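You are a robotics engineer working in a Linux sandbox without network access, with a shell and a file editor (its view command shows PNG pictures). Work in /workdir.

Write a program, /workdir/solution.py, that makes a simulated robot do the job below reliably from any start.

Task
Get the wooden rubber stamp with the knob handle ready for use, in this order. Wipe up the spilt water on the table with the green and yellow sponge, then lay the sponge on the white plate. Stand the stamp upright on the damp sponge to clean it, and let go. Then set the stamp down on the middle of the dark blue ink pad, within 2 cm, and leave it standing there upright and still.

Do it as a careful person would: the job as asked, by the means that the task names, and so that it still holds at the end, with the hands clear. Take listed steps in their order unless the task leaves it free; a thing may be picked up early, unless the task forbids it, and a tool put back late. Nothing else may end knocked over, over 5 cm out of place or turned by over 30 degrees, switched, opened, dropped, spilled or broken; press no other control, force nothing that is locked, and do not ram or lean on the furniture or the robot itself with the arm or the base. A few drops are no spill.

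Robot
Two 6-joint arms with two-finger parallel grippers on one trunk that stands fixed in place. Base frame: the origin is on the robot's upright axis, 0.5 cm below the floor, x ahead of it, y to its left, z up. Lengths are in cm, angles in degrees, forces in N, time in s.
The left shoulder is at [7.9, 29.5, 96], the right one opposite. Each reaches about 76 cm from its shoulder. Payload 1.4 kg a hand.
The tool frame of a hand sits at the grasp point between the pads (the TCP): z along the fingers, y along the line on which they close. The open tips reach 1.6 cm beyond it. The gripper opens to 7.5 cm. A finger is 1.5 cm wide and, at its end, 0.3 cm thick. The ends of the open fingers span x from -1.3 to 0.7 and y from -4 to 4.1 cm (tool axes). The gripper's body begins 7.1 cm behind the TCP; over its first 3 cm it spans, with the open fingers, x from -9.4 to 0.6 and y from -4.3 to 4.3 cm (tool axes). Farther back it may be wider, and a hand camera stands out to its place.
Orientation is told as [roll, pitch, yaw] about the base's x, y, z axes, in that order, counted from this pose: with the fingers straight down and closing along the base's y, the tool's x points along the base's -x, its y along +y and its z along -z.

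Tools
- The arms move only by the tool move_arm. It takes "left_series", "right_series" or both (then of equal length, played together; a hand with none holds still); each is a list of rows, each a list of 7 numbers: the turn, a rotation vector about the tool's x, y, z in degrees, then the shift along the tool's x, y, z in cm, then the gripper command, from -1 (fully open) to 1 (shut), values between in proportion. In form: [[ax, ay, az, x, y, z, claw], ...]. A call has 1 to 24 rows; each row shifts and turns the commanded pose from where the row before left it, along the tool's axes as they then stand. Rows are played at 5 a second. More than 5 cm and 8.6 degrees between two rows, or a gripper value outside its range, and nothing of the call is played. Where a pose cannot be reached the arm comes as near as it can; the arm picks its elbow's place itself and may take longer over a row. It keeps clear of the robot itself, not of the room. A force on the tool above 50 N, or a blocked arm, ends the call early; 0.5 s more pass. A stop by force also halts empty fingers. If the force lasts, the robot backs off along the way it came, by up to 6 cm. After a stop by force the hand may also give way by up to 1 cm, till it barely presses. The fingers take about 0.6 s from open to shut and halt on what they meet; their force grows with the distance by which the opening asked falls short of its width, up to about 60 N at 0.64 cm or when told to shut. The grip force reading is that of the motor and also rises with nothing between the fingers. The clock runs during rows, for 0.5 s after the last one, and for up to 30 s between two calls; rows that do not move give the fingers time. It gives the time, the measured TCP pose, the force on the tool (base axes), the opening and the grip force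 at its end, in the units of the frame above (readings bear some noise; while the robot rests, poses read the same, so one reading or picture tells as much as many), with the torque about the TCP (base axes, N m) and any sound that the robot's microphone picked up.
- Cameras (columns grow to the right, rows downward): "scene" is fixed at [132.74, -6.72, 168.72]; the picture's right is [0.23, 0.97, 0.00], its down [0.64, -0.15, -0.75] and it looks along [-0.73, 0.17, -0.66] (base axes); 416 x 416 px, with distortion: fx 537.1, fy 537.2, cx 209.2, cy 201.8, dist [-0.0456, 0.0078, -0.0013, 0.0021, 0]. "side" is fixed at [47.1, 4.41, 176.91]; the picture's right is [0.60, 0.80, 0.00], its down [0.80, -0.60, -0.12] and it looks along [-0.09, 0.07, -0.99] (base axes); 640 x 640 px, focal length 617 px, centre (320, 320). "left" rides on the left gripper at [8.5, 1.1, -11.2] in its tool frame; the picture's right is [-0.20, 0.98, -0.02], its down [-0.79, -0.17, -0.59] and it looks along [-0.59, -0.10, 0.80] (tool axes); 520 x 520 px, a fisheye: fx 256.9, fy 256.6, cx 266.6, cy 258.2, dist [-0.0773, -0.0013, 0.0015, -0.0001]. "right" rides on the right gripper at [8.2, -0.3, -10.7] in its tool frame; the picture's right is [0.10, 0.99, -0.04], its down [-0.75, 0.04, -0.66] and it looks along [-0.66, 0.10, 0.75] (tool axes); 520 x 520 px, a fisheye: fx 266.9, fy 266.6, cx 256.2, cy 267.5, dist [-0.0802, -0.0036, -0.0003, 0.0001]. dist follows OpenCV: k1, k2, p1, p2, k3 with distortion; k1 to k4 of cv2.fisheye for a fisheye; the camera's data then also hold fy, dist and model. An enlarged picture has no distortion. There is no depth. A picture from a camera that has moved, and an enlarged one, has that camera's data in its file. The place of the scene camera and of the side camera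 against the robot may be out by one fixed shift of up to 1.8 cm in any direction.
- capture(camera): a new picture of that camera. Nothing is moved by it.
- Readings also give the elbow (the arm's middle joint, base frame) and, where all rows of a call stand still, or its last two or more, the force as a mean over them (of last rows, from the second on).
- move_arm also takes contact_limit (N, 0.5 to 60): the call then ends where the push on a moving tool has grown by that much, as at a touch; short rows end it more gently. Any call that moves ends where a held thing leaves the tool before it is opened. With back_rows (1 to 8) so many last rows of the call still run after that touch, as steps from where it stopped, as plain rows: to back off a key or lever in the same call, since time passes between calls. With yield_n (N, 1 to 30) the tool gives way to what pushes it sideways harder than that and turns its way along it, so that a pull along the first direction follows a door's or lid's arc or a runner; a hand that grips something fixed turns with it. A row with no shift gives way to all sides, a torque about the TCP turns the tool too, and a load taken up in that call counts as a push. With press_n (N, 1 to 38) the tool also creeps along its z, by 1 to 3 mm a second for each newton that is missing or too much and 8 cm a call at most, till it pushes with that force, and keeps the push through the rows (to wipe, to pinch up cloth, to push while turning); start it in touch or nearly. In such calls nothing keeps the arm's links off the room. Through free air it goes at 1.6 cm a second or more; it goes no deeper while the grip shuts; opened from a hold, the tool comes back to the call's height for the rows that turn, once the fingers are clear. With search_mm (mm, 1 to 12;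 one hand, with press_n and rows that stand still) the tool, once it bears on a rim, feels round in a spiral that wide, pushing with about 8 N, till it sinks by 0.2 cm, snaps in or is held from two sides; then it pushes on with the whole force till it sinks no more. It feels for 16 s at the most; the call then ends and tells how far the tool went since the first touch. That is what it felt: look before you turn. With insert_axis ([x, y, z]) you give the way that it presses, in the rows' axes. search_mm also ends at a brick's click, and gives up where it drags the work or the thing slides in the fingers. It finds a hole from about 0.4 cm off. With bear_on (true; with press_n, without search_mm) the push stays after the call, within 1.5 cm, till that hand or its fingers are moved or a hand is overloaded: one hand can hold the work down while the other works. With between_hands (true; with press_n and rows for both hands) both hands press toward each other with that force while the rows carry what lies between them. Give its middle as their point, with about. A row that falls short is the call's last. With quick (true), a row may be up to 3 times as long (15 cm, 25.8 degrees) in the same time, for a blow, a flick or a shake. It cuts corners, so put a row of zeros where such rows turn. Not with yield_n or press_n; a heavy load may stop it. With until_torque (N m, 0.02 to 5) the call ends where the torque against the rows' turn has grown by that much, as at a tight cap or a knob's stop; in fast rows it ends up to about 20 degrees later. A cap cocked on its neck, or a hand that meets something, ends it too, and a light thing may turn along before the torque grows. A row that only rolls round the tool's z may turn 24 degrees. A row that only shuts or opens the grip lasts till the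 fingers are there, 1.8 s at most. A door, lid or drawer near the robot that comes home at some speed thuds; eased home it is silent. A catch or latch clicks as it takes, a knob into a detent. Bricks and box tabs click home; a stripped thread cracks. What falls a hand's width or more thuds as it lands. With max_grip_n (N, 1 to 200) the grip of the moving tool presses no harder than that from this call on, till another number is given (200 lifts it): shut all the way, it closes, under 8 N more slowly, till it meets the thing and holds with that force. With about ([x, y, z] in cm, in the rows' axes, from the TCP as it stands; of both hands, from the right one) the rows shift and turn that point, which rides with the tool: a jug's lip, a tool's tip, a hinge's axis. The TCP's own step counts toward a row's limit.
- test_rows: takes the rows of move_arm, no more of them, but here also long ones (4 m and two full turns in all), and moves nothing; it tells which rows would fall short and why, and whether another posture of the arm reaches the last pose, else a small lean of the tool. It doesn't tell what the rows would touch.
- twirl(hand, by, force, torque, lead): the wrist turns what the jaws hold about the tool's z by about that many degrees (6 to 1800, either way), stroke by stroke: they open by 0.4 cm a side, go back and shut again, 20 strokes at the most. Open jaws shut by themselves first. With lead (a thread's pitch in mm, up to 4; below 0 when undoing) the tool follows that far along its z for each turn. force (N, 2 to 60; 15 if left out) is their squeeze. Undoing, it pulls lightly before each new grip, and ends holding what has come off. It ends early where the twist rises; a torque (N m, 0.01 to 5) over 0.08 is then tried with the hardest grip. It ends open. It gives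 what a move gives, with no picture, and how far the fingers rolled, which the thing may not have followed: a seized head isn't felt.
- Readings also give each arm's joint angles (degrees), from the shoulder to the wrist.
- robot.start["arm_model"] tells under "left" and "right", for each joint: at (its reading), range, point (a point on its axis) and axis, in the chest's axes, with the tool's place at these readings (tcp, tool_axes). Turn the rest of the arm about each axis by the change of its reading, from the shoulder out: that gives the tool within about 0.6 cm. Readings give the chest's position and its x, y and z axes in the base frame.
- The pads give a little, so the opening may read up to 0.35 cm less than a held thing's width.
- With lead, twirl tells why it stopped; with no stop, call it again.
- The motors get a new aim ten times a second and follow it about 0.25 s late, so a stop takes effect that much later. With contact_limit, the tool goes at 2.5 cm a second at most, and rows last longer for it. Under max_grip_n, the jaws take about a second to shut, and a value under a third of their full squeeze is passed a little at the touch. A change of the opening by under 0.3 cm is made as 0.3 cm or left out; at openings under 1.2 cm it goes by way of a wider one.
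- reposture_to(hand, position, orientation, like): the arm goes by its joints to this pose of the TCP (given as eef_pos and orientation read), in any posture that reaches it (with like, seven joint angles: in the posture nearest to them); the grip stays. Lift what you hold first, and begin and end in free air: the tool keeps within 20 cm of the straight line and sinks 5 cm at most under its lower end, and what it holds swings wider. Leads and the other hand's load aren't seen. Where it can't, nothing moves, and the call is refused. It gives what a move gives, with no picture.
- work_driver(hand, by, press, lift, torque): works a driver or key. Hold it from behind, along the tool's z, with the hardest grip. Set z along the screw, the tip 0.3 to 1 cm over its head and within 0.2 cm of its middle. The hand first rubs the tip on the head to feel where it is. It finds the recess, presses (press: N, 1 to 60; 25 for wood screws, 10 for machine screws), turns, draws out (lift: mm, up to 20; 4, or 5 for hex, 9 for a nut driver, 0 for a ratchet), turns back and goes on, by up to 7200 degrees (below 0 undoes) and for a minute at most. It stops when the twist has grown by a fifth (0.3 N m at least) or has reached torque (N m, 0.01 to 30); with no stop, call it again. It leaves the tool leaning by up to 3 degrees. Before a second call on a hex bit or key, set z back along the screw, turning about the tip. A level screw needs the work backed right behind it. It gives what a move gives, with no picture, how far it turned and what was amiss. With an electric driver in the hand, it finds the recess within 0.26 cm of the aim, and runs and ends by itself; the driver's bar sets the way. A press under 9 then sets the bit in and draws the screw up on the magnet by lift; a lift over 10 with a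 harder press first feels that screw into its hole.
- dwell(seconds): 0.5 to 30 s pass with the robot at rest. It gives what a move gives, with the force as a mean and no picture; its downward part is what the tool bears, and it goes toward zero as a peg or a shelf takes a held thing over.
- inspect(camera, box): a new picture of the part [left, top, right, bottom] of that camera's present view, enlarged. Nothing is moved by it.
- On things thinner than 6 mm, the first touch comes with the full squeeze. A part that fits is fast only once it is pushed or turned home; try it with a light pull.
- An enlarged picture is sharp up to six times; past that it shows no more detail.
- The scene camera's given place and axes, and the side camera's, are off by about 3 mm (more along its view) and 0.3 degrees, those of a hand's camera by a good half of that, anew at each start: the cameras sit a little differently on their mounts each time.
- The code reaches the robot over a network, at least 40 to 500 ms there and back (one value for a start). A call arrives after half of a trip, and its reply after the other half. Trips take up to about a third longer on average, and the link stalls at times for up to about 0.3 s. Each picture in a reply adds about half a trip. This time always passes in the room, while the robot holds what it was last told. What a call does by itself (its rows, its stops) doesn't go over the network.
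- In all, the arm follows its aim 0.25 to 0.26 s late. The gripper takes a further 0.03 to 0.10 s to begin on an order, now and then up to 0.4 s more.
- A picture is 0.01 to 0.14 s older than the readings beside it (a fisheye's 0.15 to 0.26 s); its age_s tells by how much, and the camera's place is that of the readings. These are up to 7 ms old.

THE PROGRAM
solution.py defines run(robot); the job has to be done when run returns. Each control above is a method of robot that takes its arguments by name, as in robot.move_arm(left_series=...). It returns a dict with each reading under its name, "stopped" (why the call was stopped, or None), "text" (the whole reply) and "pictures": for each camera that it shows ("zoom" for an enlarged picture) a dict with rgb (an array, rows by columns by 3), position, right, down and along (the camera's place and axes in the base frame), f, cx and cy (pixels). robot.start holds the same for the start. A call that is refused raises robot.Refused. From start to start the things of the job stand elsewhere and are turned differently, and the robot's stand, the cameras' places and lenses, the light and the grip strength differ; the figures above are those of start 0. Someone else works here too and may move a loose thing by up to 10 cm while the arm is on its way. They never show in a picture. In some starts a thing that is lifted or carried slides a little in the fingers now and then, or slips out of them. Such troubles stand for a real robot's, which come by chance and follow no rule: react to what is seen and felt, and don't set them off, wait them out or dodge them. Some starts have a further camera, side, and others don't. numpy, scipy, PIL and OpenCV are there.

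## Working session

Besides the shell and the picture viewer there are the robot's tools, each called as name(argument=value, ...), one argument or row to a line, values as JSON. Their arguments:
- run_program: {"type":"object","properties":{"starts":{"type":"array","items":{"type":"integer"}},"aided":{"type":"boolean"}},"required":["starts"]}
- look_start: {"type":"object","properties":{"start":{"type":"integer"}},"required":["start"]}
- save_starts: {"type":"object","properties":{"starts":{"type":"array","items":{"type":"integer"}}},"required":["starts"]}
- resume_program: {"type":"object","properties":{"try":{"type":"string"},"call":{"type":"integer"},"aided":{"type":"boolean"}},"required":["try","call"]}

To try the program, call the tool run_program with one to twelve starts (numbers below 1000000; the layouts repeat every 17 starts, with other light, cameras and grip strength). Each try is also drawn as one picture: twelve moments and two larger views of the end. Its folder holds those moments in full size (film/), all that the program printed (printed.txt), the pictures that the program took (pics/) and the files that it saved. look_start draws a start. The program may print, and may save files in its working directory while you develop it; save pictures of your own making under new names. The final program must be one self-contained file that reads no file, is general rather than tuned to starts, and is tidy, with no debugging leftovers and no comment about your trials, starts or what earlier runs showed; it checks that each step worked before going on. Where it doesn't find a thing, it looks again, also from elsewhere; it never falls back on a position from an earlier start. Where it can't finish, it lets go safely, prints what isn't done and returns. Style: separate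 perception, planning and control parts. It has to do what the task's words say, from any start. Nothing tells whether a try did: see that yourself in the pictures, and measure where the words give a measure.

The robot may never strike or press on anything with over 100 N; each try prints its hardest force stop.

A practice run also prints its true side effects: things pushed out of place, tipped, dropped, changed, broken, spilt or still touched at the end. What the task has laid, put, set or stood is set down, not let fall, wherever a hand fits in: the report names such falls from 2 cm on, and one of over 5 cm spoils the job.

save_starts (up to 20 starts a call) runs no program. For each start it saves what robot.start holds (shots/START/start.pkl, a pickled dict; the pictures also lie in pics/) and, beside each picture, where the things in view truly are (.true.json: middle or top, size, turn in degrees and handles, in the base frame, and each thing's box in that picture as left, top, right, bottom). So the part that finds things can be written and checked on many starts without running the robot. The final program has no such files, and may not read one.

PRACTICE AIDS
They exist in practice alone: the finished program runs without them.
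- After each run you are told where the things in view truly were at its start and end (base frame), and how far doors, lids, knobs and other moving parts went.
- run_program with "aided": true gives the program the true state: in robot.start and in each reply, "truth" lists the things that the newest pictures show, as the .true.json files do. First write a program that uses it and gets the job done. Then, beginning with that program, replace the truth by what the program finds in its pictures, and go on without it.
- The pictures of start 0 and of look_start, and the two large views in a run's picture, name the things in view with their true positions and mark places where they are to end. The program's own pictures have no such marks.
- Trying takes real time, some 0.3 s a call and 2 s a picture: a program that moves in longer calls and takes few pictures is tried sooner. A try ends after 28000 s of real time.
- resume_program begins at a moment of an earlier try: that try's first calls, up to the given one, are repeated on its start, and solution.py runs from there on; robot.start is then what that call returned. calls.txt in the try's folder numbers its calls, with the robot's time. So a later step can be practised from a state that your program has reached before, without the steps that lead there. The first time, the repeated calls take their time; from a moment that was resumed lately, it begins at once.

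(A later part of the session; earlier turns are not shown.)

```bash
cd /workdir && cat src/40_control.py
```

```text
# ----------------------------------------------------------------------------
# Control: one arm
# ----------------------------------------------------------------------------

MAX_ROWS = 24
GRIP_WIDTH = {"sponge": 5.0, "stamp": 0.0}


def claw(width):
    return 1 - 2 * width / OPEN


class Hand:
    """Moves one arm and its gripper to true poses."""

    def __init__(self, robot, world, arm):
        self.robot, self.world, self.arm = robot, world, arm
        self.planner = Planner(world, arm)
        self.aim, self.width = arm.read_pose, OPEN  # as last commanded

    @property
    def pose(self):
        return self.arm.hand.pose

    @property
    def lag(self):
        """How far the tool has stayed above its command."""
        return self.arm.read_pose[2, 3] - self.aim[2, 3]

    @property
    def load(self):
        return next((t for t in self.world.things.values() if t.parent is self.arm.hand), None)

    @property
    def feels_load(self):
        return self.arm.opening > 0.8 and self.arm.squeeze > 1.5

    def aimed_angles(self):
        return self.arm.kinematics.solve(self.aim[None], 0)[0][0]

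    def rows(self, aims):
        """The rows that lead from the present command through these."""
        steps = [inverse(a) @ b for a, b in zip([self.aim, *aims], aims)]
        return [[*turn_vector(step[:3, :3]), *step[:3, 3], claw(self.width)] for step in steps]

    def series(self, rows):
        return {f"{self.arm.side}_series": np.array(rows).tolist()}

    def send(self, rows):
        """Plays the rows; tells whether they ran to their end.

        A soft thing can be reported lost while the fingers still hold it, which is no mishap.
        """
        reply = self.robot.move_arm(**self.series(rows))
        self.world.take_readings(reply)
        for row in rows:
            self.aim = self.aim @ frame(row[3:6], turn(row[:3]))
        short = "out of reach" in reply["text"] or gap(self.aim, self.arm.read_pose)[0] > 8
        if reply["stopped"] or short:
            self.aim = self.arm.read_pose
            if "left the tool" not in (reply["stopped"] or ""):
                raise Mishap(reply["stopped"] or f"the {self.arm.side} hand has fallen short")
        if self.load and self.width < OPEN and not self.feels_load:
            raise Mishap(f"the {self.load.name} has slipped")
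        return not reply["stopped"]

    def play(self, angles):
        """Moves through these joint angles, one set to a row."""
        ahead = list(self.arm.kinematics.forward(angles)[0])
        while ahead:
            aims = [self.aim]
            for aim in ahead:
                aims += between(aims[-1], aim, 4.5, 8)
            rows = self.rows(aims[1:])
            if all(self.send(rows[k:k + MAX_ROWS]) for k in range(0, len(rows), MAX_ROWS)):
                return
            ahead = ahead[np.argmin([sum(gap(aim, self.aim)) for aim in ahead]) + 1:]

    def follow(self, path, pace):
        """Moves along the poses at up to pace cm a row; each call starts and ends gently."""
        path = [self.pose, *path]
        times = np.cumsum([0] + [max(gap(a, b) / np.array([pace, 2.8 * pace])) + 1e-6
                                 for a, b in zip(path, path[1:])])
        angles = self.arm.solve(path)[0]
        fading = np.maximum(1 - times / min(times[-1], 2), 0)
        angles += np.outer(fading, self.aimed_angles() - angles[0])
        halts = np.linspace(0, times[-1], int(times[-1] / (MAX_ROWS - 4)) + 2)
        for begin, end in zip(halts, halts[1:]):
            ramp = np.minimum(np.arange(int(end - begin) + 3) + 1, 3)
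            speed = np.minimum(ramp, ramp[::-1])
            marks = begin + (end - begin) * np.cumsum(speed) / speed.sum()
            self.play(np.column_stack([np.interp(marks, times, joint) for joint in angles.T]))

    def move(self, goal, pace=1.2):
        """Moves straight toward the goal, as far as the arm can."""
        path = np.array([self.pose] + between(self.pose, goal, 1, 3))
        spare = self.planner.spare(path)
        self.follow(path[np.minimum.accumulate(spare) >= min(0, spare[0])], pace)

    def travel(self, goal):
        """Takes the best route that the robot, too, finds within its reach."""
        sag = np.clip(-self.lag - 1, 0, 1) if self.load else 0
        for route in self.planner.routes(goal, self.load):
            path = frame(sag * UP) @ route
            samples = path[np.linspace(0, len(path) - 1, MAX_ROWS + 1)[1:].astype(int)]
            aims = self.arm.kinematics.forward(self.arm.solve(samples)[0])[0]
            if "fall short" not in self.robot.test_rows(**self.series(self.rows(aims)))["text"]:
                self.follow(path, 1.8 if self.load else 2.8)
                return
        raise NoWay(f"the {self.arm.side} hand has no clear path")

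    def creep(self, goal, tolerance=0.25):
        """Closes in on a goal nearby, making up for the joints' friction."""
        wanted = self.arm.solve([goal])[0][0]
        for _ in range(6):
            distance, swing = gap(self.pose, goal)
            if distance < tolerance and swing < 2.5:
                return
            if gap(self.aim, self.arm.read_pose)[0] > 2.5:
                break
            shares = np.linspace(0, 0.9, int(max(distance / 0.5, swing / 3)) + 3)[1:]
            self.play(self.aimed_angles() + np.outer(shares, wanted - self.arm.angles))
        if gap(self.pose, goal)[0] > 0.7:
            raise Mishap(f"the {self.arm.side} hand is held up")

    def raise_aim(self, height):
        count = int(abs(height)) + 2
        self.send([[0, 0, 0, *self.aim[2, :3] * height / count, claw(self.width)]] * count)

    def lower(self, height):
        """Goes straight down till the load bears, as is expected with the tool at that height."""
        for _ in range(20):
            before = self.pose[2, 3]
            step = np.clip(before - height, 0.3, 0.8)
            self.raise_aim(-step)
            above, stalled = self.pose[2, 3] - height, before - self.pose[2, 3] < 0.4 * step
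            if above < -0.5 or (stalled and (above < 0.3 and self.lag > 0.3 or self.lag > 1.5)):
                return

    def grip(self, width):
        """Brings the fingers slowly to that opening."""
        self.width = width
        for count in (7, 3, 3, 3, 3, 3):
            widths = np.linspace(np.clip(self.arm.opening, 0, OPEN), width, count)[1:]
            with suppress(Mishap):
                if self.send([[0] * 6 + [claw(w)] for w in widths]):
                    return
        raise Mishap(f"the {self.arm.side} fingers are held up")

    def park(self):
        rest = lookout(self.arm)
        if gap(self.pose, rest)[0] > 4:
            self.travel(rest)


# ----------------------------------------------------------------------------
# Control: the job
# ----------------------------------------------------------------------------

TRIES = 10  # rounds that a step may take
LEEWAY = {"plate": 2.5, "sponge": 2.2, "pad": 1.4}  # how far from the middle a thing may rest
DRY_AREA, STAIN_AREA = 0.5, 6.0  # square cm
SIDE_GAP = 0.45  # how far off their middle the sponge still fits between the open fingers


class Job:
    """The steps of the job. Each makes one try, and tells whether it has seen its work done."""

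    def __init__(self, robot):
        self.robot = robot
        self.world = World(robot.start)
        self.plate, self.pad, self.sponge, self.stamp = self.world.things.values()
        self.hands = [Hand(robot, self.world, arm) for arm in self.world.arms.values()]
        self.planners = [hand.planner for hand in self.hands]
        self.puddle = self.water = np.zeros((0, 3))

    # Looking

    def capture(self, name):
        return self.world.picture(name, self.robot.capture(camera=name)["pictures"][name])

    def enlarge(self, name, picture, points):
        """Enlarged pictures round those of the points that the picture covers."""
        size, zooms = np.array(picture.rgb.shape[1::-1]), []
        for point in points:
            if picture.covers(picture.pixels(point)):
                half = min(12 * picture.density(point), size.min() / 2 - 1)
                pixel = np.clip(picture.pixels(point), half, size - 1 - half)
                box = np.r_[pixel - half, pixel + half].astype(int).tolist()
                data = self.robot.inspect(camera=name, box=box)["pictures"]["zoom"]
                zooms.append(self.world.picture(name, data, picture.wood))
        return zooms

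    def look(self, hands, *points):
        """Updates the world from the fixed cameras, enlarged at the points, and these hands'."""
        pictures = []
        for name in self.world.fixed:
            picture = self.capture(name)
            pictures += [picture] + self.enlarge(name, picture, points)
        pictures += [self.capture(hand.arm.side) for hand in hands]
        self.world.update(pictures)
        return pictures

    def views(self, *areas):
        """Looks from one place after another, for as long as the caller asks for more.

        The areas, which are arrays of points, get a closer look first.
        """
        middles = [area.mean(0) for area in areas]
        yield self.look(self.hands, *middles)
        for hand, area in product(sorted(self.hands, key=lambda hand: not hand.load), areas):
            with suppress(NoWay):
                hand.travel(hand.planner.viewpoint(area, hand.load))
                yield self.look(self.hands, *middles)
                self.clear()
        for hand in self.hands:
            if hand.load:
                self.carry(hand, None)
                yield self.look(self.hands, *middles)
        for hand in self.hands:
            for heading, reach in () if hand.load else ((20, 34), (50, 25)):
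                with suppress(NoWay):
                    hand.travel(lookout(hand.arm, heading, reach))
                    yield self.look(self.hands, *middles)
            self.clear()

    def find(self, *things):
        """Parks the empty hands and makes sure of where the things are."""
        self.clear()
        views = self.views(*(apply(t.pose, t.points) for t in things if not (t.sure or t.parent)))
        while missing := [t.name for t in things if not (t.sure or t.parent)]:
            if next(views, None) is None:
                raise Trouble(f"I can't find the {' or the '.join(missing)}")
        self.clear()
        if any(thing.on_edge for thing in things):
            raise Mishap("the sponge stands on its edge")

    def watch(self, hand):
        """Looks how the load sits in the hand."""
        self.look([hand], hand.load.centre)
        if not hand.load.sure:
            raise Mishap(f"I can't see how the {hand.load.name} sits in the fingers")

    # Handling

    def clear(self):
        for hand in self.hands:
            if not hand.load:
                hand.park()

    def take(self, thing, support, work=(0, 0)):
        """Gives the hand that holds the thing, picking it up first if need be.

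        work tells, for each hand and grip, the cost of what is to be done on the way.
        """
        for hand in self.hands:
            if hand.load is thing:
                return hand
            if hand.load:
                self.put_aside(hand)
        stops, planned = Stops(self.planners, thing, support), thing.pose
        plans = [(*hand.planner.grasp(thing, stops, costs), hand)
                 for hand, costs in zip(self.hands, work)]
        cost, grip, hand = min(plans, key=lambda plan: plan[0])
        if not np.isfinite(cost):
            raise Mishap(f"no hand can take the {thing.name} to its place")
        for go, distance in ((hand.travel, 7), (hand.move, 3.2)):
            go(backed_off(thing.pose @ grip, distance))
            self.look([hand], thing.centre)
            shift, swing = gap(thing.pose, planned)
            if not thing.sure or shift > 1.5 or swing > 15:
                raise Mishap(f"the {thing.name} isn't where it was")
        if thing.fallen:
            hand.grip(NARROW)
        for distance, tolerance in ((2.8, 0.25), (1.4, 0.35)):
            hand.creep(backed_off(thing.pose @ grip, distance), tolerance)
        if thing is self.sponge:
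            self.look([hand], thing.centre)
            if not thing.sure or abs(apply(inverse(hand.pose), thing.top)[1]) > SIDE_GAP:
                raise Mishap("the sponge isn't between the fingers")
        hand.creep(thing.pose @ grip, 0.22)
        hand.grip(GRIP_WIDTH[thing.name])
        self.world.hold(thing, hand.arm, inverse(hand.pose) @ thing.pose)
        if not hand.feels_load:
            raise Mishap(f"the fingers have missed the {thing.name}")
        self.lift(hand)
        self.watch(hand)
        return hand

    def lift(self, hand):
        """Raises the load clear of what it stood on."""
        thing = hand.load
        for _ in range(3):
            ground = self.world.ground(thing.name, apply(thing.pose, thing.points))
            lack = ground + HOVER + droop(thing) - thing.lowest
            if lack < 1:
                return
            hand.raise_aim(lack + max(hand.lag + 1, 0))

    def carry(self, hand, support):
        """Brings the load over its next stop; gives that, and whether it is on the support."""
        thing, grip = hand.load, inverse(hand.load.local)
        stops = Stops(self.planners, thing, support)
        (cost,) = hand.planner.placing(thing, grip[None], stops)
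        if not np.isfinite(cost.min()):
            self.put_aside(hand, here=support is None)
            raise Mishap(f"the {thing.name} can't be brought on as it was held")
        goal = stops.poses[cost.argmin()]
        hand.travel(shifted(goal @ grip, (HOVER + droop(thing)) * UP))
        return goal, cost.argmin() < stops.on_support

    def set_down(self, hand, support):
        """Sets the load down on the support, or on the table on its way there."""
        thing = hand.load
        goal, arrived = self.carry(hand, support)
        before = support.top if arrived else None
        self.watch(hand)
        if arrived:
            if not support.sure or np.linalg.norm(support.top - before) > 1.5:
                raise Mishap(f"the {support.name} isn't where it was")
            goal = shifted(goal, support.top - before)
        if gap(thing.pose, goal)[1] > 12:
            raise Mishap(f"the {thing.name} has turned in the fingers")
        tool = goal @ inverse(thing.local)
        hand.move(shifted(tool, 1.2 * UP))
        hand.creep(shifted(tool, 0.8 * UP), 0.35)
        hand.lower(tool[2, 3])
        self.watch(hand)
        if arrived and not (support.sure and thing.rests_on(support.top, LEEWAY[support.name])):
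            raise Mishap(f"the {thing.name} doesn't sit well on the {support.name}")
        self.let_go(hand)
        hand.park()

    def put_aside(self, hand, here=False):
        """Sets the load down on a free part of the table, or else by feel right where it is."""
        with suppress(Mishap):
            if not here:
                self.set_down(hand, None)
        if hand.load:
            hand.lower(self.world.table + 2.2)
            self.let_go(hand)

    def let_go(self, hand):
        """Opens the fingers and draws them clear."""
        if hand.feels_load and hand.lag > 0.8:
            hand.raise_aim(hand.lag - 0.3)
        if hand.load:
            hand.grip(OPEN)
            self.world.release(hand.load)
        if hand.pose[2, 3] < self.world.table + 16:
            hand.move(backed_off(hand.pose, 7))
        if hand.width < OPEN:
            hand.grip(OPEN)

    def lay_flat(self):
        """Tips the sponge off its edge with a finger."""
        self.clear()
        before = self.sponge.centre
        plans = [(*hand.planner.push(self.sponge), hand) for hand in self.hands if not hand.load]
        cost, (start, end), hand = min(plans, key=lambda plan: plan[0])
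        if not np.isfinite(cost):
            raise Mishap("no hand can lay the sponge flat")
        hand.travel(backed_off(start, 4))
        self.look([hand], before)
        if not self.sponge.sure or np.linalg.norm(self.sponge.centre - before) > 1:
            raise Mishap("the sponge isn't where it was")
        hand.creep(start, 0.5)
        hand.move(end, 0.5)
        self.let_go(hand)
        self.sponge.sure = False

    def recover(self):
        """Gets into the clear after a mishap, keeping what is still held, and looks round."""
        self.world.take_readings(self.robot.dwell(seconds=0.5))
        for hand in self.hands:
            if hand.load and hand.feels_load:
                self.lift(hand)
            else:
                self.let_go(hand)
        self.look(self.hands, *(hand.load.centre for hand in self.hands if hand.load))
        for hand in self.hands:
            if hand.load and not hand.load.sure:
                self.put_aside(hand)
        if self.sponge.on_edge and self.sponge.sure:
            self.lay_flat()

    def give_up(self):
        """Sets down what is held and parks the arms."""
        for hand in self.hands:
            with suppress(Trouble, self.robot.Refused):
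                if hand.load:
                    self.put_aside(hand)
            with suppress(Trouble, self.robot.Refused):
                self.let_go(hand)
                hand.park()

    # Steps

    def persist(self, step):
        """Repeats the step till it has worked."""
        mishap = None
        for _ in range(TRIES):
            try:
                if mishap:
                    self.recover()
                mishap = None
                if step():
                    return
            except Mishap as error:
                mishap = error
                print(f"Trying again: {mishap}")
        raise Trouble(mishap or "it didn't work out in several tries")

    def take_bearings(self):
        """Measures the table's height and the hands' true poses before anything moves."""
        world = self.world
        pictures = {name: self.capture(name) for name in world.cameras}
        for thing, name in product(world.things.values(), world.fixed):
            if not thing.known:
                world.search(thing, [pictures[name]], WORK_AREA)
        if not world.standing():
            self.clear()
            return False
        places, fixed = [thing.centre for thing in world.standing()], []
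        for name in world.fixed:
            fixed += [pictures[name]] + self.enlarge(name, pictures[name], places)
        world.calibrate(fixed)
        world.update(list(pictures.values()))
        return True

    def survey(self):
        """Finds all the things and the water, with the arms out of the way."""
        self.clear()
        for pictures in self.views():
            self.puddle = self.water = self.world.map_table(pictures)
            if len(self.puddle) and all(thing.sure for thing in self.world.things.values()):
                return True
        missing = [thing.name for thing in self.world.things.values() if not thing.sure]
        raise Trouble(f"I can't find the {' or the '.join(missing) or 'water'}")

    def wipe(self):
        """Rubs the sponge to and fro over the water, takes it away and looks at the table."""
        self.find(self.sponge, self.plate)
        grips, _ = grasps(self.sponge, stances(self.sponge)[0])
        for water in (self.water, self.puddle):
            work = np.array([[planner.stroke(self.sponge, grip, water)[0] for grip in grips]
                             for planner in self.planners])
            if np.isfinite(work.min()):
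                break
        else:
            self.make_room()
            return False
        hand = self.take(self.sponge, self.plate, np.minimum(work, work.min() + 3 * RELAY_COST))
        cost, stroke = hand.planner.stroke(self.sponge, inverse(self.sponge.local), water)
        if not np.isfinite(cost):
            self.set_down(hand, None)
            return False
        hand.travel(shifted(stroke[0] @ inverse(self.sponge.local), HOVER * UP))
        self.watch(hand)
        if gap(self.sponge.pose, stroke[0])[1] > 12:
            raise Mishap("the sponge has turned in the fingers")
        for goal in hand.planner.zigzag(self.sponge, inverse(self.sponge.local), stroke):
            hand.move(pressing(hand.arm, goal), 1.0)
        self.lift(hand)
        self.watch(hand)
        self.carry(hand, self.plate)
        return self.table_is_dry()

    def make_room(self):
        """Sets the stamp aside, if it is what keeps the sponge from the water."""
        if np.linalg.norm(self.stamp.place - self.water.mean(0)) > 20:
            raise Mishap("no hand can get the sponge to the water")
        self.find(self.stamp)
        self.put_aside(self.take(self.stamp, None))

    def table_is_dry(self):
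        """Looks for water that is left. A small mark that outlasts a wipe of its own is a stain."""
        shown = np.zeros(len(self.puddle), bool)
        for pictures in self.views(self.puddle):
            left, in_view = self.world.water_left(pictures, self.puddle)
            shown |= in_view
            unchanged = self.water is not self.puddle and len(left) > len(self.water) / 2
            if len(left) * DROP_SIZE ** 2 > (STAIN_AREA if unchanged else DRY_AREA):
                self.water = left
                return False
            if shown.mean() > 0.95:
                break
        if shown.mean() < 0.5:
            raise Trouble("I can't see whether the table is dry")
        return True

    def bring(self, thing, support):
        """Takes the thing a stop farther, unless it is seen resting on the support by itself."""
        self.find(thing, support)
        if thing.parent is None and thing.rests_on(support.top, LEEWAY[support.name]):
            return True
        self.set_down(self.take(thing, support), support)
        return False

    def check(self):
        """Sees that everything still holds a moment later, with the hands clear."""
        self.robot.dwell(seconds=1)
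        self.look(self.hands, self.stamp.centre)
        return self.bring(self.sponge, self.plate) and self.bring(self.stamp, self.pad)


def run(robot):
    """Does the job step by step; where a step fails, lets go safely and tells what is left."""
    job = Job(robot)
    steps = {
        "measure the table": job.take_bearings,
        "find the things and the water": job.survey,
        "wipe up the water": job.wipe,
        "lay the sponge on the plate": lambda: job.bring(job.sponge, job.plate),
        "stand the stamp on the sponge": lambda: job.bring(job.stamp, job.sponge),
        "stand the stamp on the ink pad": lambda: job.bring(job.stamp, job.pad),
        "check the result": job.check,
    }
    for index, step in enumerate(steps.values()):
        try:
            job.persist(step)
        except (Trouble, robot.Refused) as trouble:
            job.give_up()
            print(f"Stopped: {trouble}. Not done: {', '.join(list(steps)[index:])}.")
            return
    print("Done: the table is dry, the sponge is on the plate and the stamp stands on the ink pad.")
```

```bash
cd /workdir && sed -n 1,200p src/16_world.py; cat src/12_shapes.py
```

```text
# ----------------------------------------------------------------------------
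# Perception: the arms, the things and the table
# ----------------------------------------------------------------------------

SIDES = ("left", "right")
FINGERS_DOWN = np.diag([-1.0, 1.0, -1.0])
ZONE = Chart((10, -65), (95, 65), 0.5)
WORK_AREA = np.linalg.norm(ZONE.places - (50, 0), axis=-1) < 47  # in front of the robot
DROP_SIZE = 0.25  # the spacing of the points at which the wiped table is checked

# For each thing: its telling colour, that colour's height, and a radius that the colour
# fills and one that it stays within.
MARKS = {"plate": ("white", 1.9, 8.3, 9.5), "pad": ("navy", 1.0, 4.7, 6.5),
         "sponge": ("green", 3.0, 4.4, 6.2), "stamp": ("brown", 1.6, 2.4, 4.5)}

# What each thing may rest on, besides the table.
BEARERS = {"plate": (), "pad": (), "sponge": ("plate", "pad"), "stamp": ("plate", "pad", "sponge")}


class Arm:
    """What is known of an arm. Its readings are off by joint offsets and a shift of its base;
    both are learnt from the hand camera."""

    FIRST_DOUBT = np.array([1.0, 1.5, 1.5, 2.5, 2.5, 2.5, 1.0, 1.0, 1.0])
    FRESH_DOUBT = np.array([0.1, 0.15, 0.2, 0.35, 0.35, 0.35, 0.08, 0.08, 0.1])

    def __init__(self, side, start):
        self.side = side
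        chest = frame(start["chest position"], np.transpose(start["chest axes"]))
        self.kinematics = Kinematics(start["arm_model"][side], chest)
        self.error = np.zeros(9)
        self.hand = Estimate(np.eye(4))
        self.take_readings(start)
        self.learnt_at = self.angles
        mount = inverse(self.read_pose) @ camera_pose(start["pictures"][side])
        self.camera = Estimate(mount, parent=self.hand)
        self.camera_ys = [mount[1, 3]]  # every measure of its place along the closing line
        self.housing = apply(mount, grid((-1.2, 1.2), (-1.2, 1.2), (-2.3, 0)))
        # At the start the TCP is within about a centimetre of its reading.
        variance, slopes = np.diag(self.FIRST_DOUBT ** 2), self._slopes()[:3]
        gain = variance @ slopes.T @ np.linalg.inv(slopes @ variance @ slopes.T + np.eye(3))
        self.variance = variance - gain @ slopes @ variance

    def take_readings(self, reply):
        """Notes this arm's readings in a reply of the robot."""
        def own(name):
            return np.array(reply[f"{self.side}_{name}"], float)

        axes = Rotation.from_euler("xyz", own("orientation"), degrees=True).as_matrix()
        self.read_pose = frame(own("eef_pos"), axes @ FINGERS_DOWN)
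        self.angles = own("joint angles")[Kinematics.JOINTS]
        self.opening = float(own("opening"))
        self.squeeze = float(own("finger_force"))
        self.hand.reset(self.pose_at(self.angles))

    def pose_at(self, angles):
        return frame(self.error[6:]) @ self.kinematics.forward(angles + self.error[:6])[0]

    def solve(self, poses):
        """Joint readings that bring the hand to these true poses, and the degrees to spare."""
        return self.kinematics.solve(frame(-self.error[6:]) @ np.asarray(poses), self.error[:6])

    def spine(self, angles):
        """Points along the arm, from its foot to the wrist's outer motor."""
        _, places, axes = self.kinematics.forward(angles + self.error[:6])
        crossing = places[5] + axes[5] * ((places[4] - places[5]) @ axes[5])
        motor = crossing + 6 * unit(places[4] - crossing)
        crank = places[2] + 4.5 * unit(np.cross(places[3] - places[2], axes[1]))
        points = [places[0] - 5 * UP, places[1], places[2], crank, places[3], crossing, motor]
        return np.array(points) + self.error[6:]

    def screens(self, with_hand):
        """The arm's parts that may hide things, as (solid, pose, margin)."""
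        pose, spine = self.pose_at(self.angles), self.spine(self.angles)
        screens = [(link_shape(a, b, 5.3), np.eye(4), 0.3) for a, b in zip(spine, spine[1:])]
        if with_hand:
            stalk = Solid(self.housing, grid([-2], (-0.5, 0.5), (-12.5, -11.5)))
            screens += [(solid, pose, 0.6) for solid in self.gripper() + [stalk]]
        return screens

    def gripper(self):
        return gripper_shape(round(max(self.opening, 0), 1))

    def centre_camera(self, picture):
        """Corrects the camera's sideways place by where it shows the open fingers' inner edges."""
        if self.opening < 7:
            return
        offsets, mount = np.linspace(-0.8, 0.8, 81), self.camera.local
        rim = np.linspace((-1.2, self.opening / 2, 1.1), (-3.6, self.opening / 2, -2), 12)
        across = rim[:, None] + np.outer(offsets, (0, 1, 0))
        points = apply(self.hand.pose, np.vstack([across, across * [1, -1, 1]]))
        light = picture.colours(picture.pixels(points), 1).mean(-1).reshape(2, len(rim), -1)
        fall = light[..., :-4] - light[..., 4:]
        one, other = offsets[2:-2][fall.argmax(-1)]
        clear = (fall.max(-1).min(0) > 10) & (abs(one + other - 0.1) < 0.4)
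        self.camera_ys.extend(mount[1, 3] - (one - other)[clear] / 2)
        shift = np.median(self.camera_ys) - mount[1, 3]
        self.camera.reset(shifted(mount, (0, shift, 0)), parent=self.hand)

    def _slopes(self):
        """How the hand's place and turn change with each error."""
        pose, places, axes = self.kinematics.forward(self.angles + self.error[:6])
        return np.block([[np.radians(np.cross(axes, pose[:3, 3] - places)).T, np.eye(3)],
                         [axes.T, np.zeros((3, 3))]])

    def loosen(self):
        """Frees the hand's pose for fitting; the more so, the more the posture has changed."""
        change = abs(self.angles - self.learnt_at).max()
        self.variance = self.variance + (0.8 + change / 50) * np.diag(self.FRESH_DOUBT ** 2)
        slopes = self._slopes()
        spread = np.linalg.cholesky(slopes @ self.variance @ slopes.T)
        self.hand.reset(self.pose_at(self.angles), np.vstack([spread, np.zeros(6)]))

    def learn(self):
        """Puts the hand's fitted pose down to the errors."""
        self.learnt_at = self.angles
        gain = self.variance @ self._slopes().T @ np.linalg.inv(self.hand.spread[:6]).T
        self.error = self.error + gain @ self.hand.drift
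        self.variance = self.variance - gain @ (np.eye(6) - self.hand.variance) @ gain.T
        self.hand.reset(self.pose_at(self.angles))


class World:
    """Where everything is, kept up to date from pictures."""

    def __init__(self, start):
        self.arms = {side: Arm(side, start) for side in SIDES}
        self.cameras = {name: self.arms[name].camera if name in SIDES
                        else Estimate(camera_pose(data))
                        for name, data in start["pictures"].items()}
        self.fixed = [name for name in self.cameras if name not in SIDES]
        self.things = {name: Thing(name) for name in MARKS}
        self.table = TABLE_HEIGHT
        self.bare = np.linalg.norm(ZONE.places - (50, 0), axis=-1) < 25
        self.clutter = np.full(self.bare.shape, 99.0)  # distance from what isn't bare table
        self.outside = np.zeros(self.bare.shape)  # distance from the area among the things
        self.cover = {}  # the robot's parts in each of the present pictures

    def picture(self, name, data, wood=None):
        picture = Picture(data, self.cameras[name], wood)
        if wood is None:
            picture.learn_wood(ZONE.points(self.table)[self.bare][::3])
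        return picture

    def take_readings(self, reply):
        for arm in self.arms.values():
            arm.take_readings(reply)

    def standing(self):
        return [t for t in self.things.values() if t.known and t.parent is None]

    def robot_screens(self, picture):
        """The robot's parts in this picture; a camera's own gripper moves with its estimate."""
        if picture not in self.cover:
            self.cover[picture] = [(solid, np.eye(4), 1.0) for solid in TRUNK] + [
                screen for arm in self.arms.values()
                for screen in arm.screens(with_hand=arm.camera is not picture.camera)]
        return self.cover[picture] + [
            (solid, arm.hand.pose, 0.3) for arm in self.arms.values()
            if arm.camera is picture.camera for solid in arm.gripper()]

    def screens(self, picture, thing=None, margin=0.25):
        """What may hide the thing, or the table, in this picture."""
        others = [t for t in self.things.values()
                  if t.known and t is not thing and (thing is None or t.name != "plate")]
        if thing is not None and thing.name == "stamp":
            others = [t for t in others if apply(t.pose, t.points)[:, 2].max() > thing.place[2] + 1]
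        return self.robot_screens(picture) + [(part, t.pose, margin)
                                              for t in others for part in t.parts]

    def fit(self, pictures, things, nodes, reaches):
        """Adjusts the nodes over narrowing search ranges; gives the last edges."""
        for reach in reaches:
            edges = [Edges(p, t, self.screens(p, t), reach) for p in pictures for t in things]
            adjust(edges, nodes, reach)
        return edges

    def ground(self, name, points):
        """The height of the highest surface under these points of a thing of that name."""
        height = self.table
        for other in self.standing():
            if other.name in BEARERS[name]:
                local = ((points - other.centre) * [1, 1, 0]) @ other.pose[:3, :2]
                norm = 2 if other.name == "plate" else np.inf
                if np.linalg.norm(local / other.points.max(0)[:2], norm, -1).min() < 1:
                    height = max(height, other.top[2])
        return height

    def stand(self, thing, pose):
        """Takes the thing to be resting at about this pose. On the bare table it can't lean."""
        ground = self.ground(thing.name, pose[:3, 3])
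        flat = thing.settled(pose, ground)
        lean = 2 if thing.name == "sponge" else 8
        rise, slant = gap(pose, flat)
        propped = self.ground(thing.name, apply(pose, thing.points)) > self.table
        if propped and (rise > 0.5 or slant > 4 or tilt_of(pose) > 35):
            thing.reset(pose, doubt((1, 1, 0.3), (lean, lean, 15)))
        elif ground > self.table:
            thing.reset(flat, doubt((1, 1, 0.1), (lean / 2, lean / 2, 15)))
        else:
class Solid:
    """A convex body."""

    def __init__(self, *rings, colour=None):
        hull = ConvexHull(np.vstack(rings))
        self.points = hull.points[hull.vertices]
        self.faces = np.unique(hull.equations.round(5), axis=0)
        self.colour = colour

    def distance(self, points):
        """A lower bound on the points' distance from the body; below 0 inside."""
        return (points @ self.faces[:, :3].T + self.faces[:, 3]).max(-1)

    def hides(self, eye, points, margin):
        """Which of the points the body, grown by margin, hides from the eye."""
        start = self.faces[:, :3] @ eye + self.faces[:, 3] - margin
        slope = (points - eye) @ self.faces[:, :3].T + 1e-9
        crossing = -start / slope
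        enters = np.where(slope < 0, crossing, 0).max(1)
        leaves = np.where(slope > 0, crossing, 1).min(1)
        return enters < leaves

    def outline(self, eye, spacing):
        """Points along the outline seen from the eye, with its direction at each."""
        along = unit(self.points.mean(0) - eye)
        rays = (self.points - eye) @ turn_onto(along, UP).T
        flat = rays[:, :2] / rays[:, 2:]
        corners = self.points[cv2.convexHull(np.float32(1e3 * flat), returnPoints=False)[:, 0]]
        sides = np.roll(corners, -1, 0) - corners
        ends = np.r_[0, np.cumsum(np.linalg.norm(sides, axis=1))]
        marks = np.arange(spacing / 2, ends[-1], spacing)
        side = np.searchsorted(ends, marks) - 1
        direction = unit(sides[side])
        return corners[side] + direction * (marks - ends[side])[:, None], direction


def ring(radius, z, count=16):
    angles = np.arange(count) * 2 * np.pi / count
    return np.column_stack([radius * np.cos(angles), radius * np.sin(angles), np.full(count, z)])


def rounded(length, width, radius, z):
    """The rim of a rectangle with round corners."""
    arc = ring(radius, z, 12)[:4] + [length / 2 - radius, width / 2 - radius, 0]
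    return np.vstack([arc * [a, b, 1] for a, b in product((1, -1), repeat=2)])


def grid(xs, ys, zs):
    return np.array(list(product(xs, ys, zs)), float)


# ----------------------------------------------------------------------------
# Shapes. A thing's frame sits in the middle of its underside, x along its length.
# ----------------------------------------------------------------------------

SPONGE_SIZE = np.array([9.5, 6.5, 3.2])
PAD_HEIGHT = 1.4
PLATE_RADIUS, PLATE_HEIGHT, PLATE_WELL = 8.6, 1.95, 0.6
KNOB_RADIUS, KNOB_HEIGHT, STAMP_HEIGHT = 1.5, 6.0, 7.9
TABLE_HEIGHT = 76.0  # nominal; it is measured at each start

SHAPES = {
    "sponge": [
        Solid(rounded(9.5, 6.5, 0.9, 2.45), rounded(9.5, 6.5, 0.9, 3.0),
              rounded(9.2, 6.2, 0.8, 3.2), colour="green"),
        Solid(rounded(9.2, 6.2, 0.8, 0), rounded(9.5, 6.5, 0.9, 0.2),
              rounded(9.5, 6.5, 0.9, 2.45), colour="yellow")],
    "plate": [
        Solid(ring(5, 0), ring(PLATE_RADIUS, PLATE_HEIGHT - 0.1, 72), colour="white")],
    "pad": [
        Solid(rounded(9.5, 6.5, 0.2, 0), rounded(10, 7, 0.3, 0.3), rounded(10, 7, 0.3, 0.8),
              rounded(8.8, 5.8, 0.1, PAD_HEIGHT), colour="navy")],
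    "stamp": [
        Solid(rounded(5, 2.6, 0.05, 0), rounded(5.4, 3, 0.15, 0.55), rounded(5.4, 3, 0.15, 2.05),
              colour="brown"),
        Solid(ring(0.8, 2.2), ring(0.6, 4.1), colour="dark"),
        Solid(ring(0.6, 4.1), ring(KNOB_RADIUS, KNOB_HEIGHT), ring(1.3, 7.4),
              [[0, 0, STAMP_HEIGHT]], colour="dark")],
}

# The ways in which a thing can lie, as a turn from its proper stance, which comes first.
STANCES = {
    "sponge": [(0, 0, 0), (180, 0, 0), (90, 0, 0), (-90, 0, 0)],
    "plate": [(0, 0, 0)],
    "pad": [(0, 0, 0)],
    "stamp": [(0, 0, 0), (90, 0, 0), (-90, 0, 0), (0, 105, 0), (0, -105, 0)],
}

SHELF = np.array([[-10, -43, 79.5], [15, 43, 85.0]])  # the robot's plate that carries the arms
HAND_BOXES = [((-1.5, -4.5, -4), (1, 4.5, 1.6)), ((-9.6, -7.3, -11), (1, 7.3, -3.5)),
              ((0, -2, -14), (11, 2, -9.5))]  # fingers, body and camera, in the tool frame
TRUNK = [Solid(grid(*SHELF.T)), Solid(grid((-9, -2), (-3.5, 3.5), (85, 150)))]


@lru_cache(None)
def gripper_shape(opening):
    """The fingers' ends, their roots, the body and the motor, in the tool frame."""
    h = opening / 2
    knuckle = grid((-6, 0.6), (h, h + 2), [-3.5])
    end = np.vstack([grid((-0.9, 0.6), (h, h + 0.35), [1.6]), knuckle])
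    root = np.vstack([grid((-9.4, 0.6), (h, h + 3.5), (-4.7, -7)), knuckle])
    return [Solid(end), Solid(end * [1, -1, 1]), Solid(root), Solid(root * [1, -1, 1]),
            Solid(grid((-9.6, 0.6), (-4.5, 4.5), (-5.7, -10.5))),
            Solid(grid((-7.6, -1.2), (-3.2, 3.2), (-10, -21)))]


def link_shape(a, b, radius):
    """A prism round the line from a to b."""
    way = unit(b - a)
    rim = ring(radius, 0, 8) @ turn_onto(UP, way).T
    return Solid(rim + a - 0.7 * radius * way, rim + b + 0.7 * radius * way)
```

View /workdir/runs/030_start623/film.png

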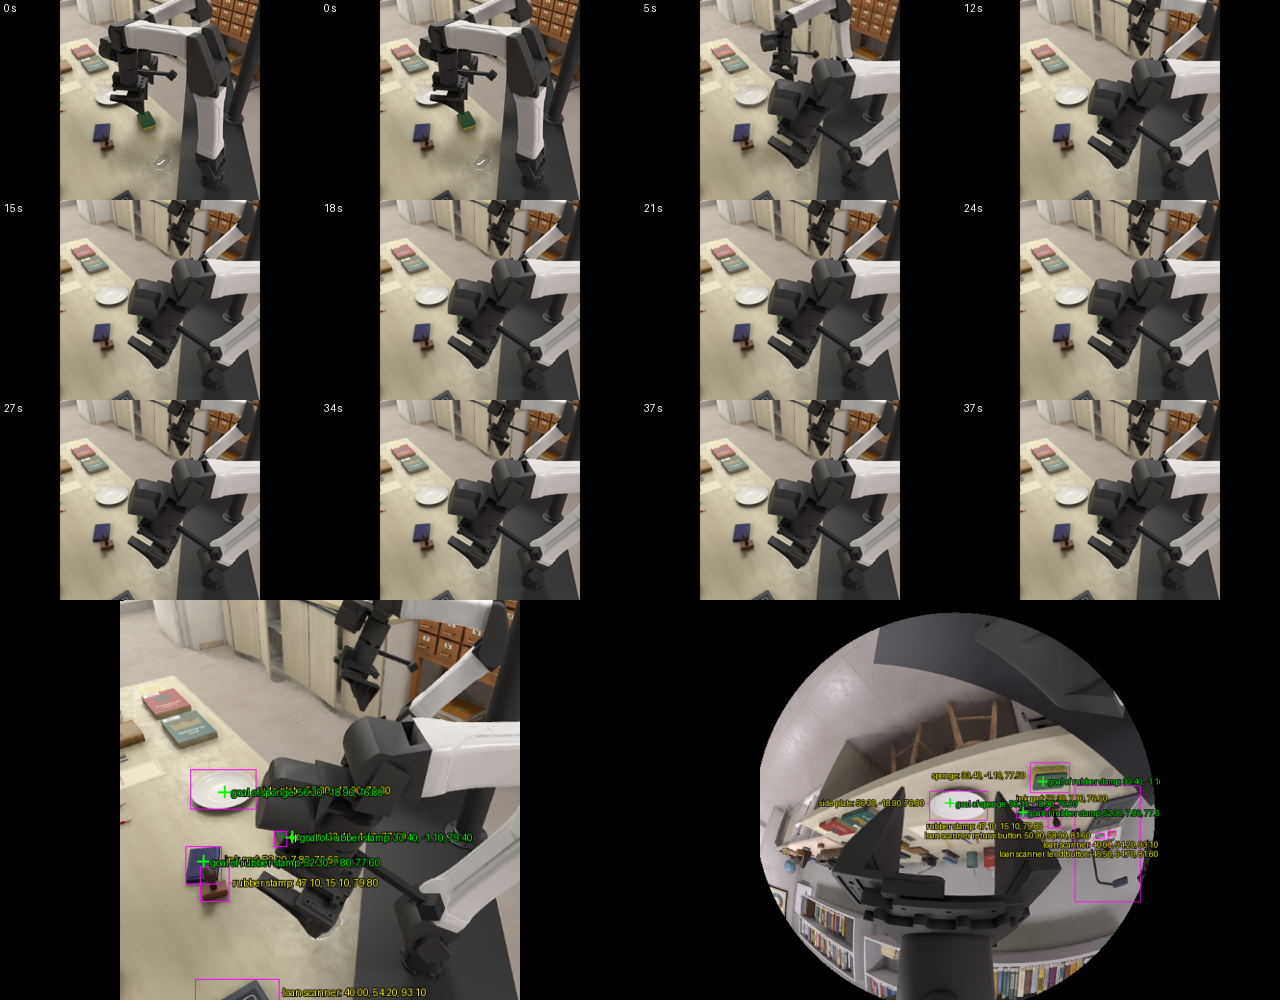

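save_starts(
  starts=[623,612,640],
)

```text
shots/623: start.pkl, pics/000_scene.true.json, pics/000_right.true.json, pics/000_left.true.json, pics/000_side.true.json
shots/612: start.pkl, pics/000_scene.true.json, pics/000_right.true.json, pics/000_left.true.json, pics/000_side.true.json
shots/640: start.pkl, pics/000_scene.true.json, pics/000_right.true.json, pics/000_left.true.json, pics/000_side.true.json
```

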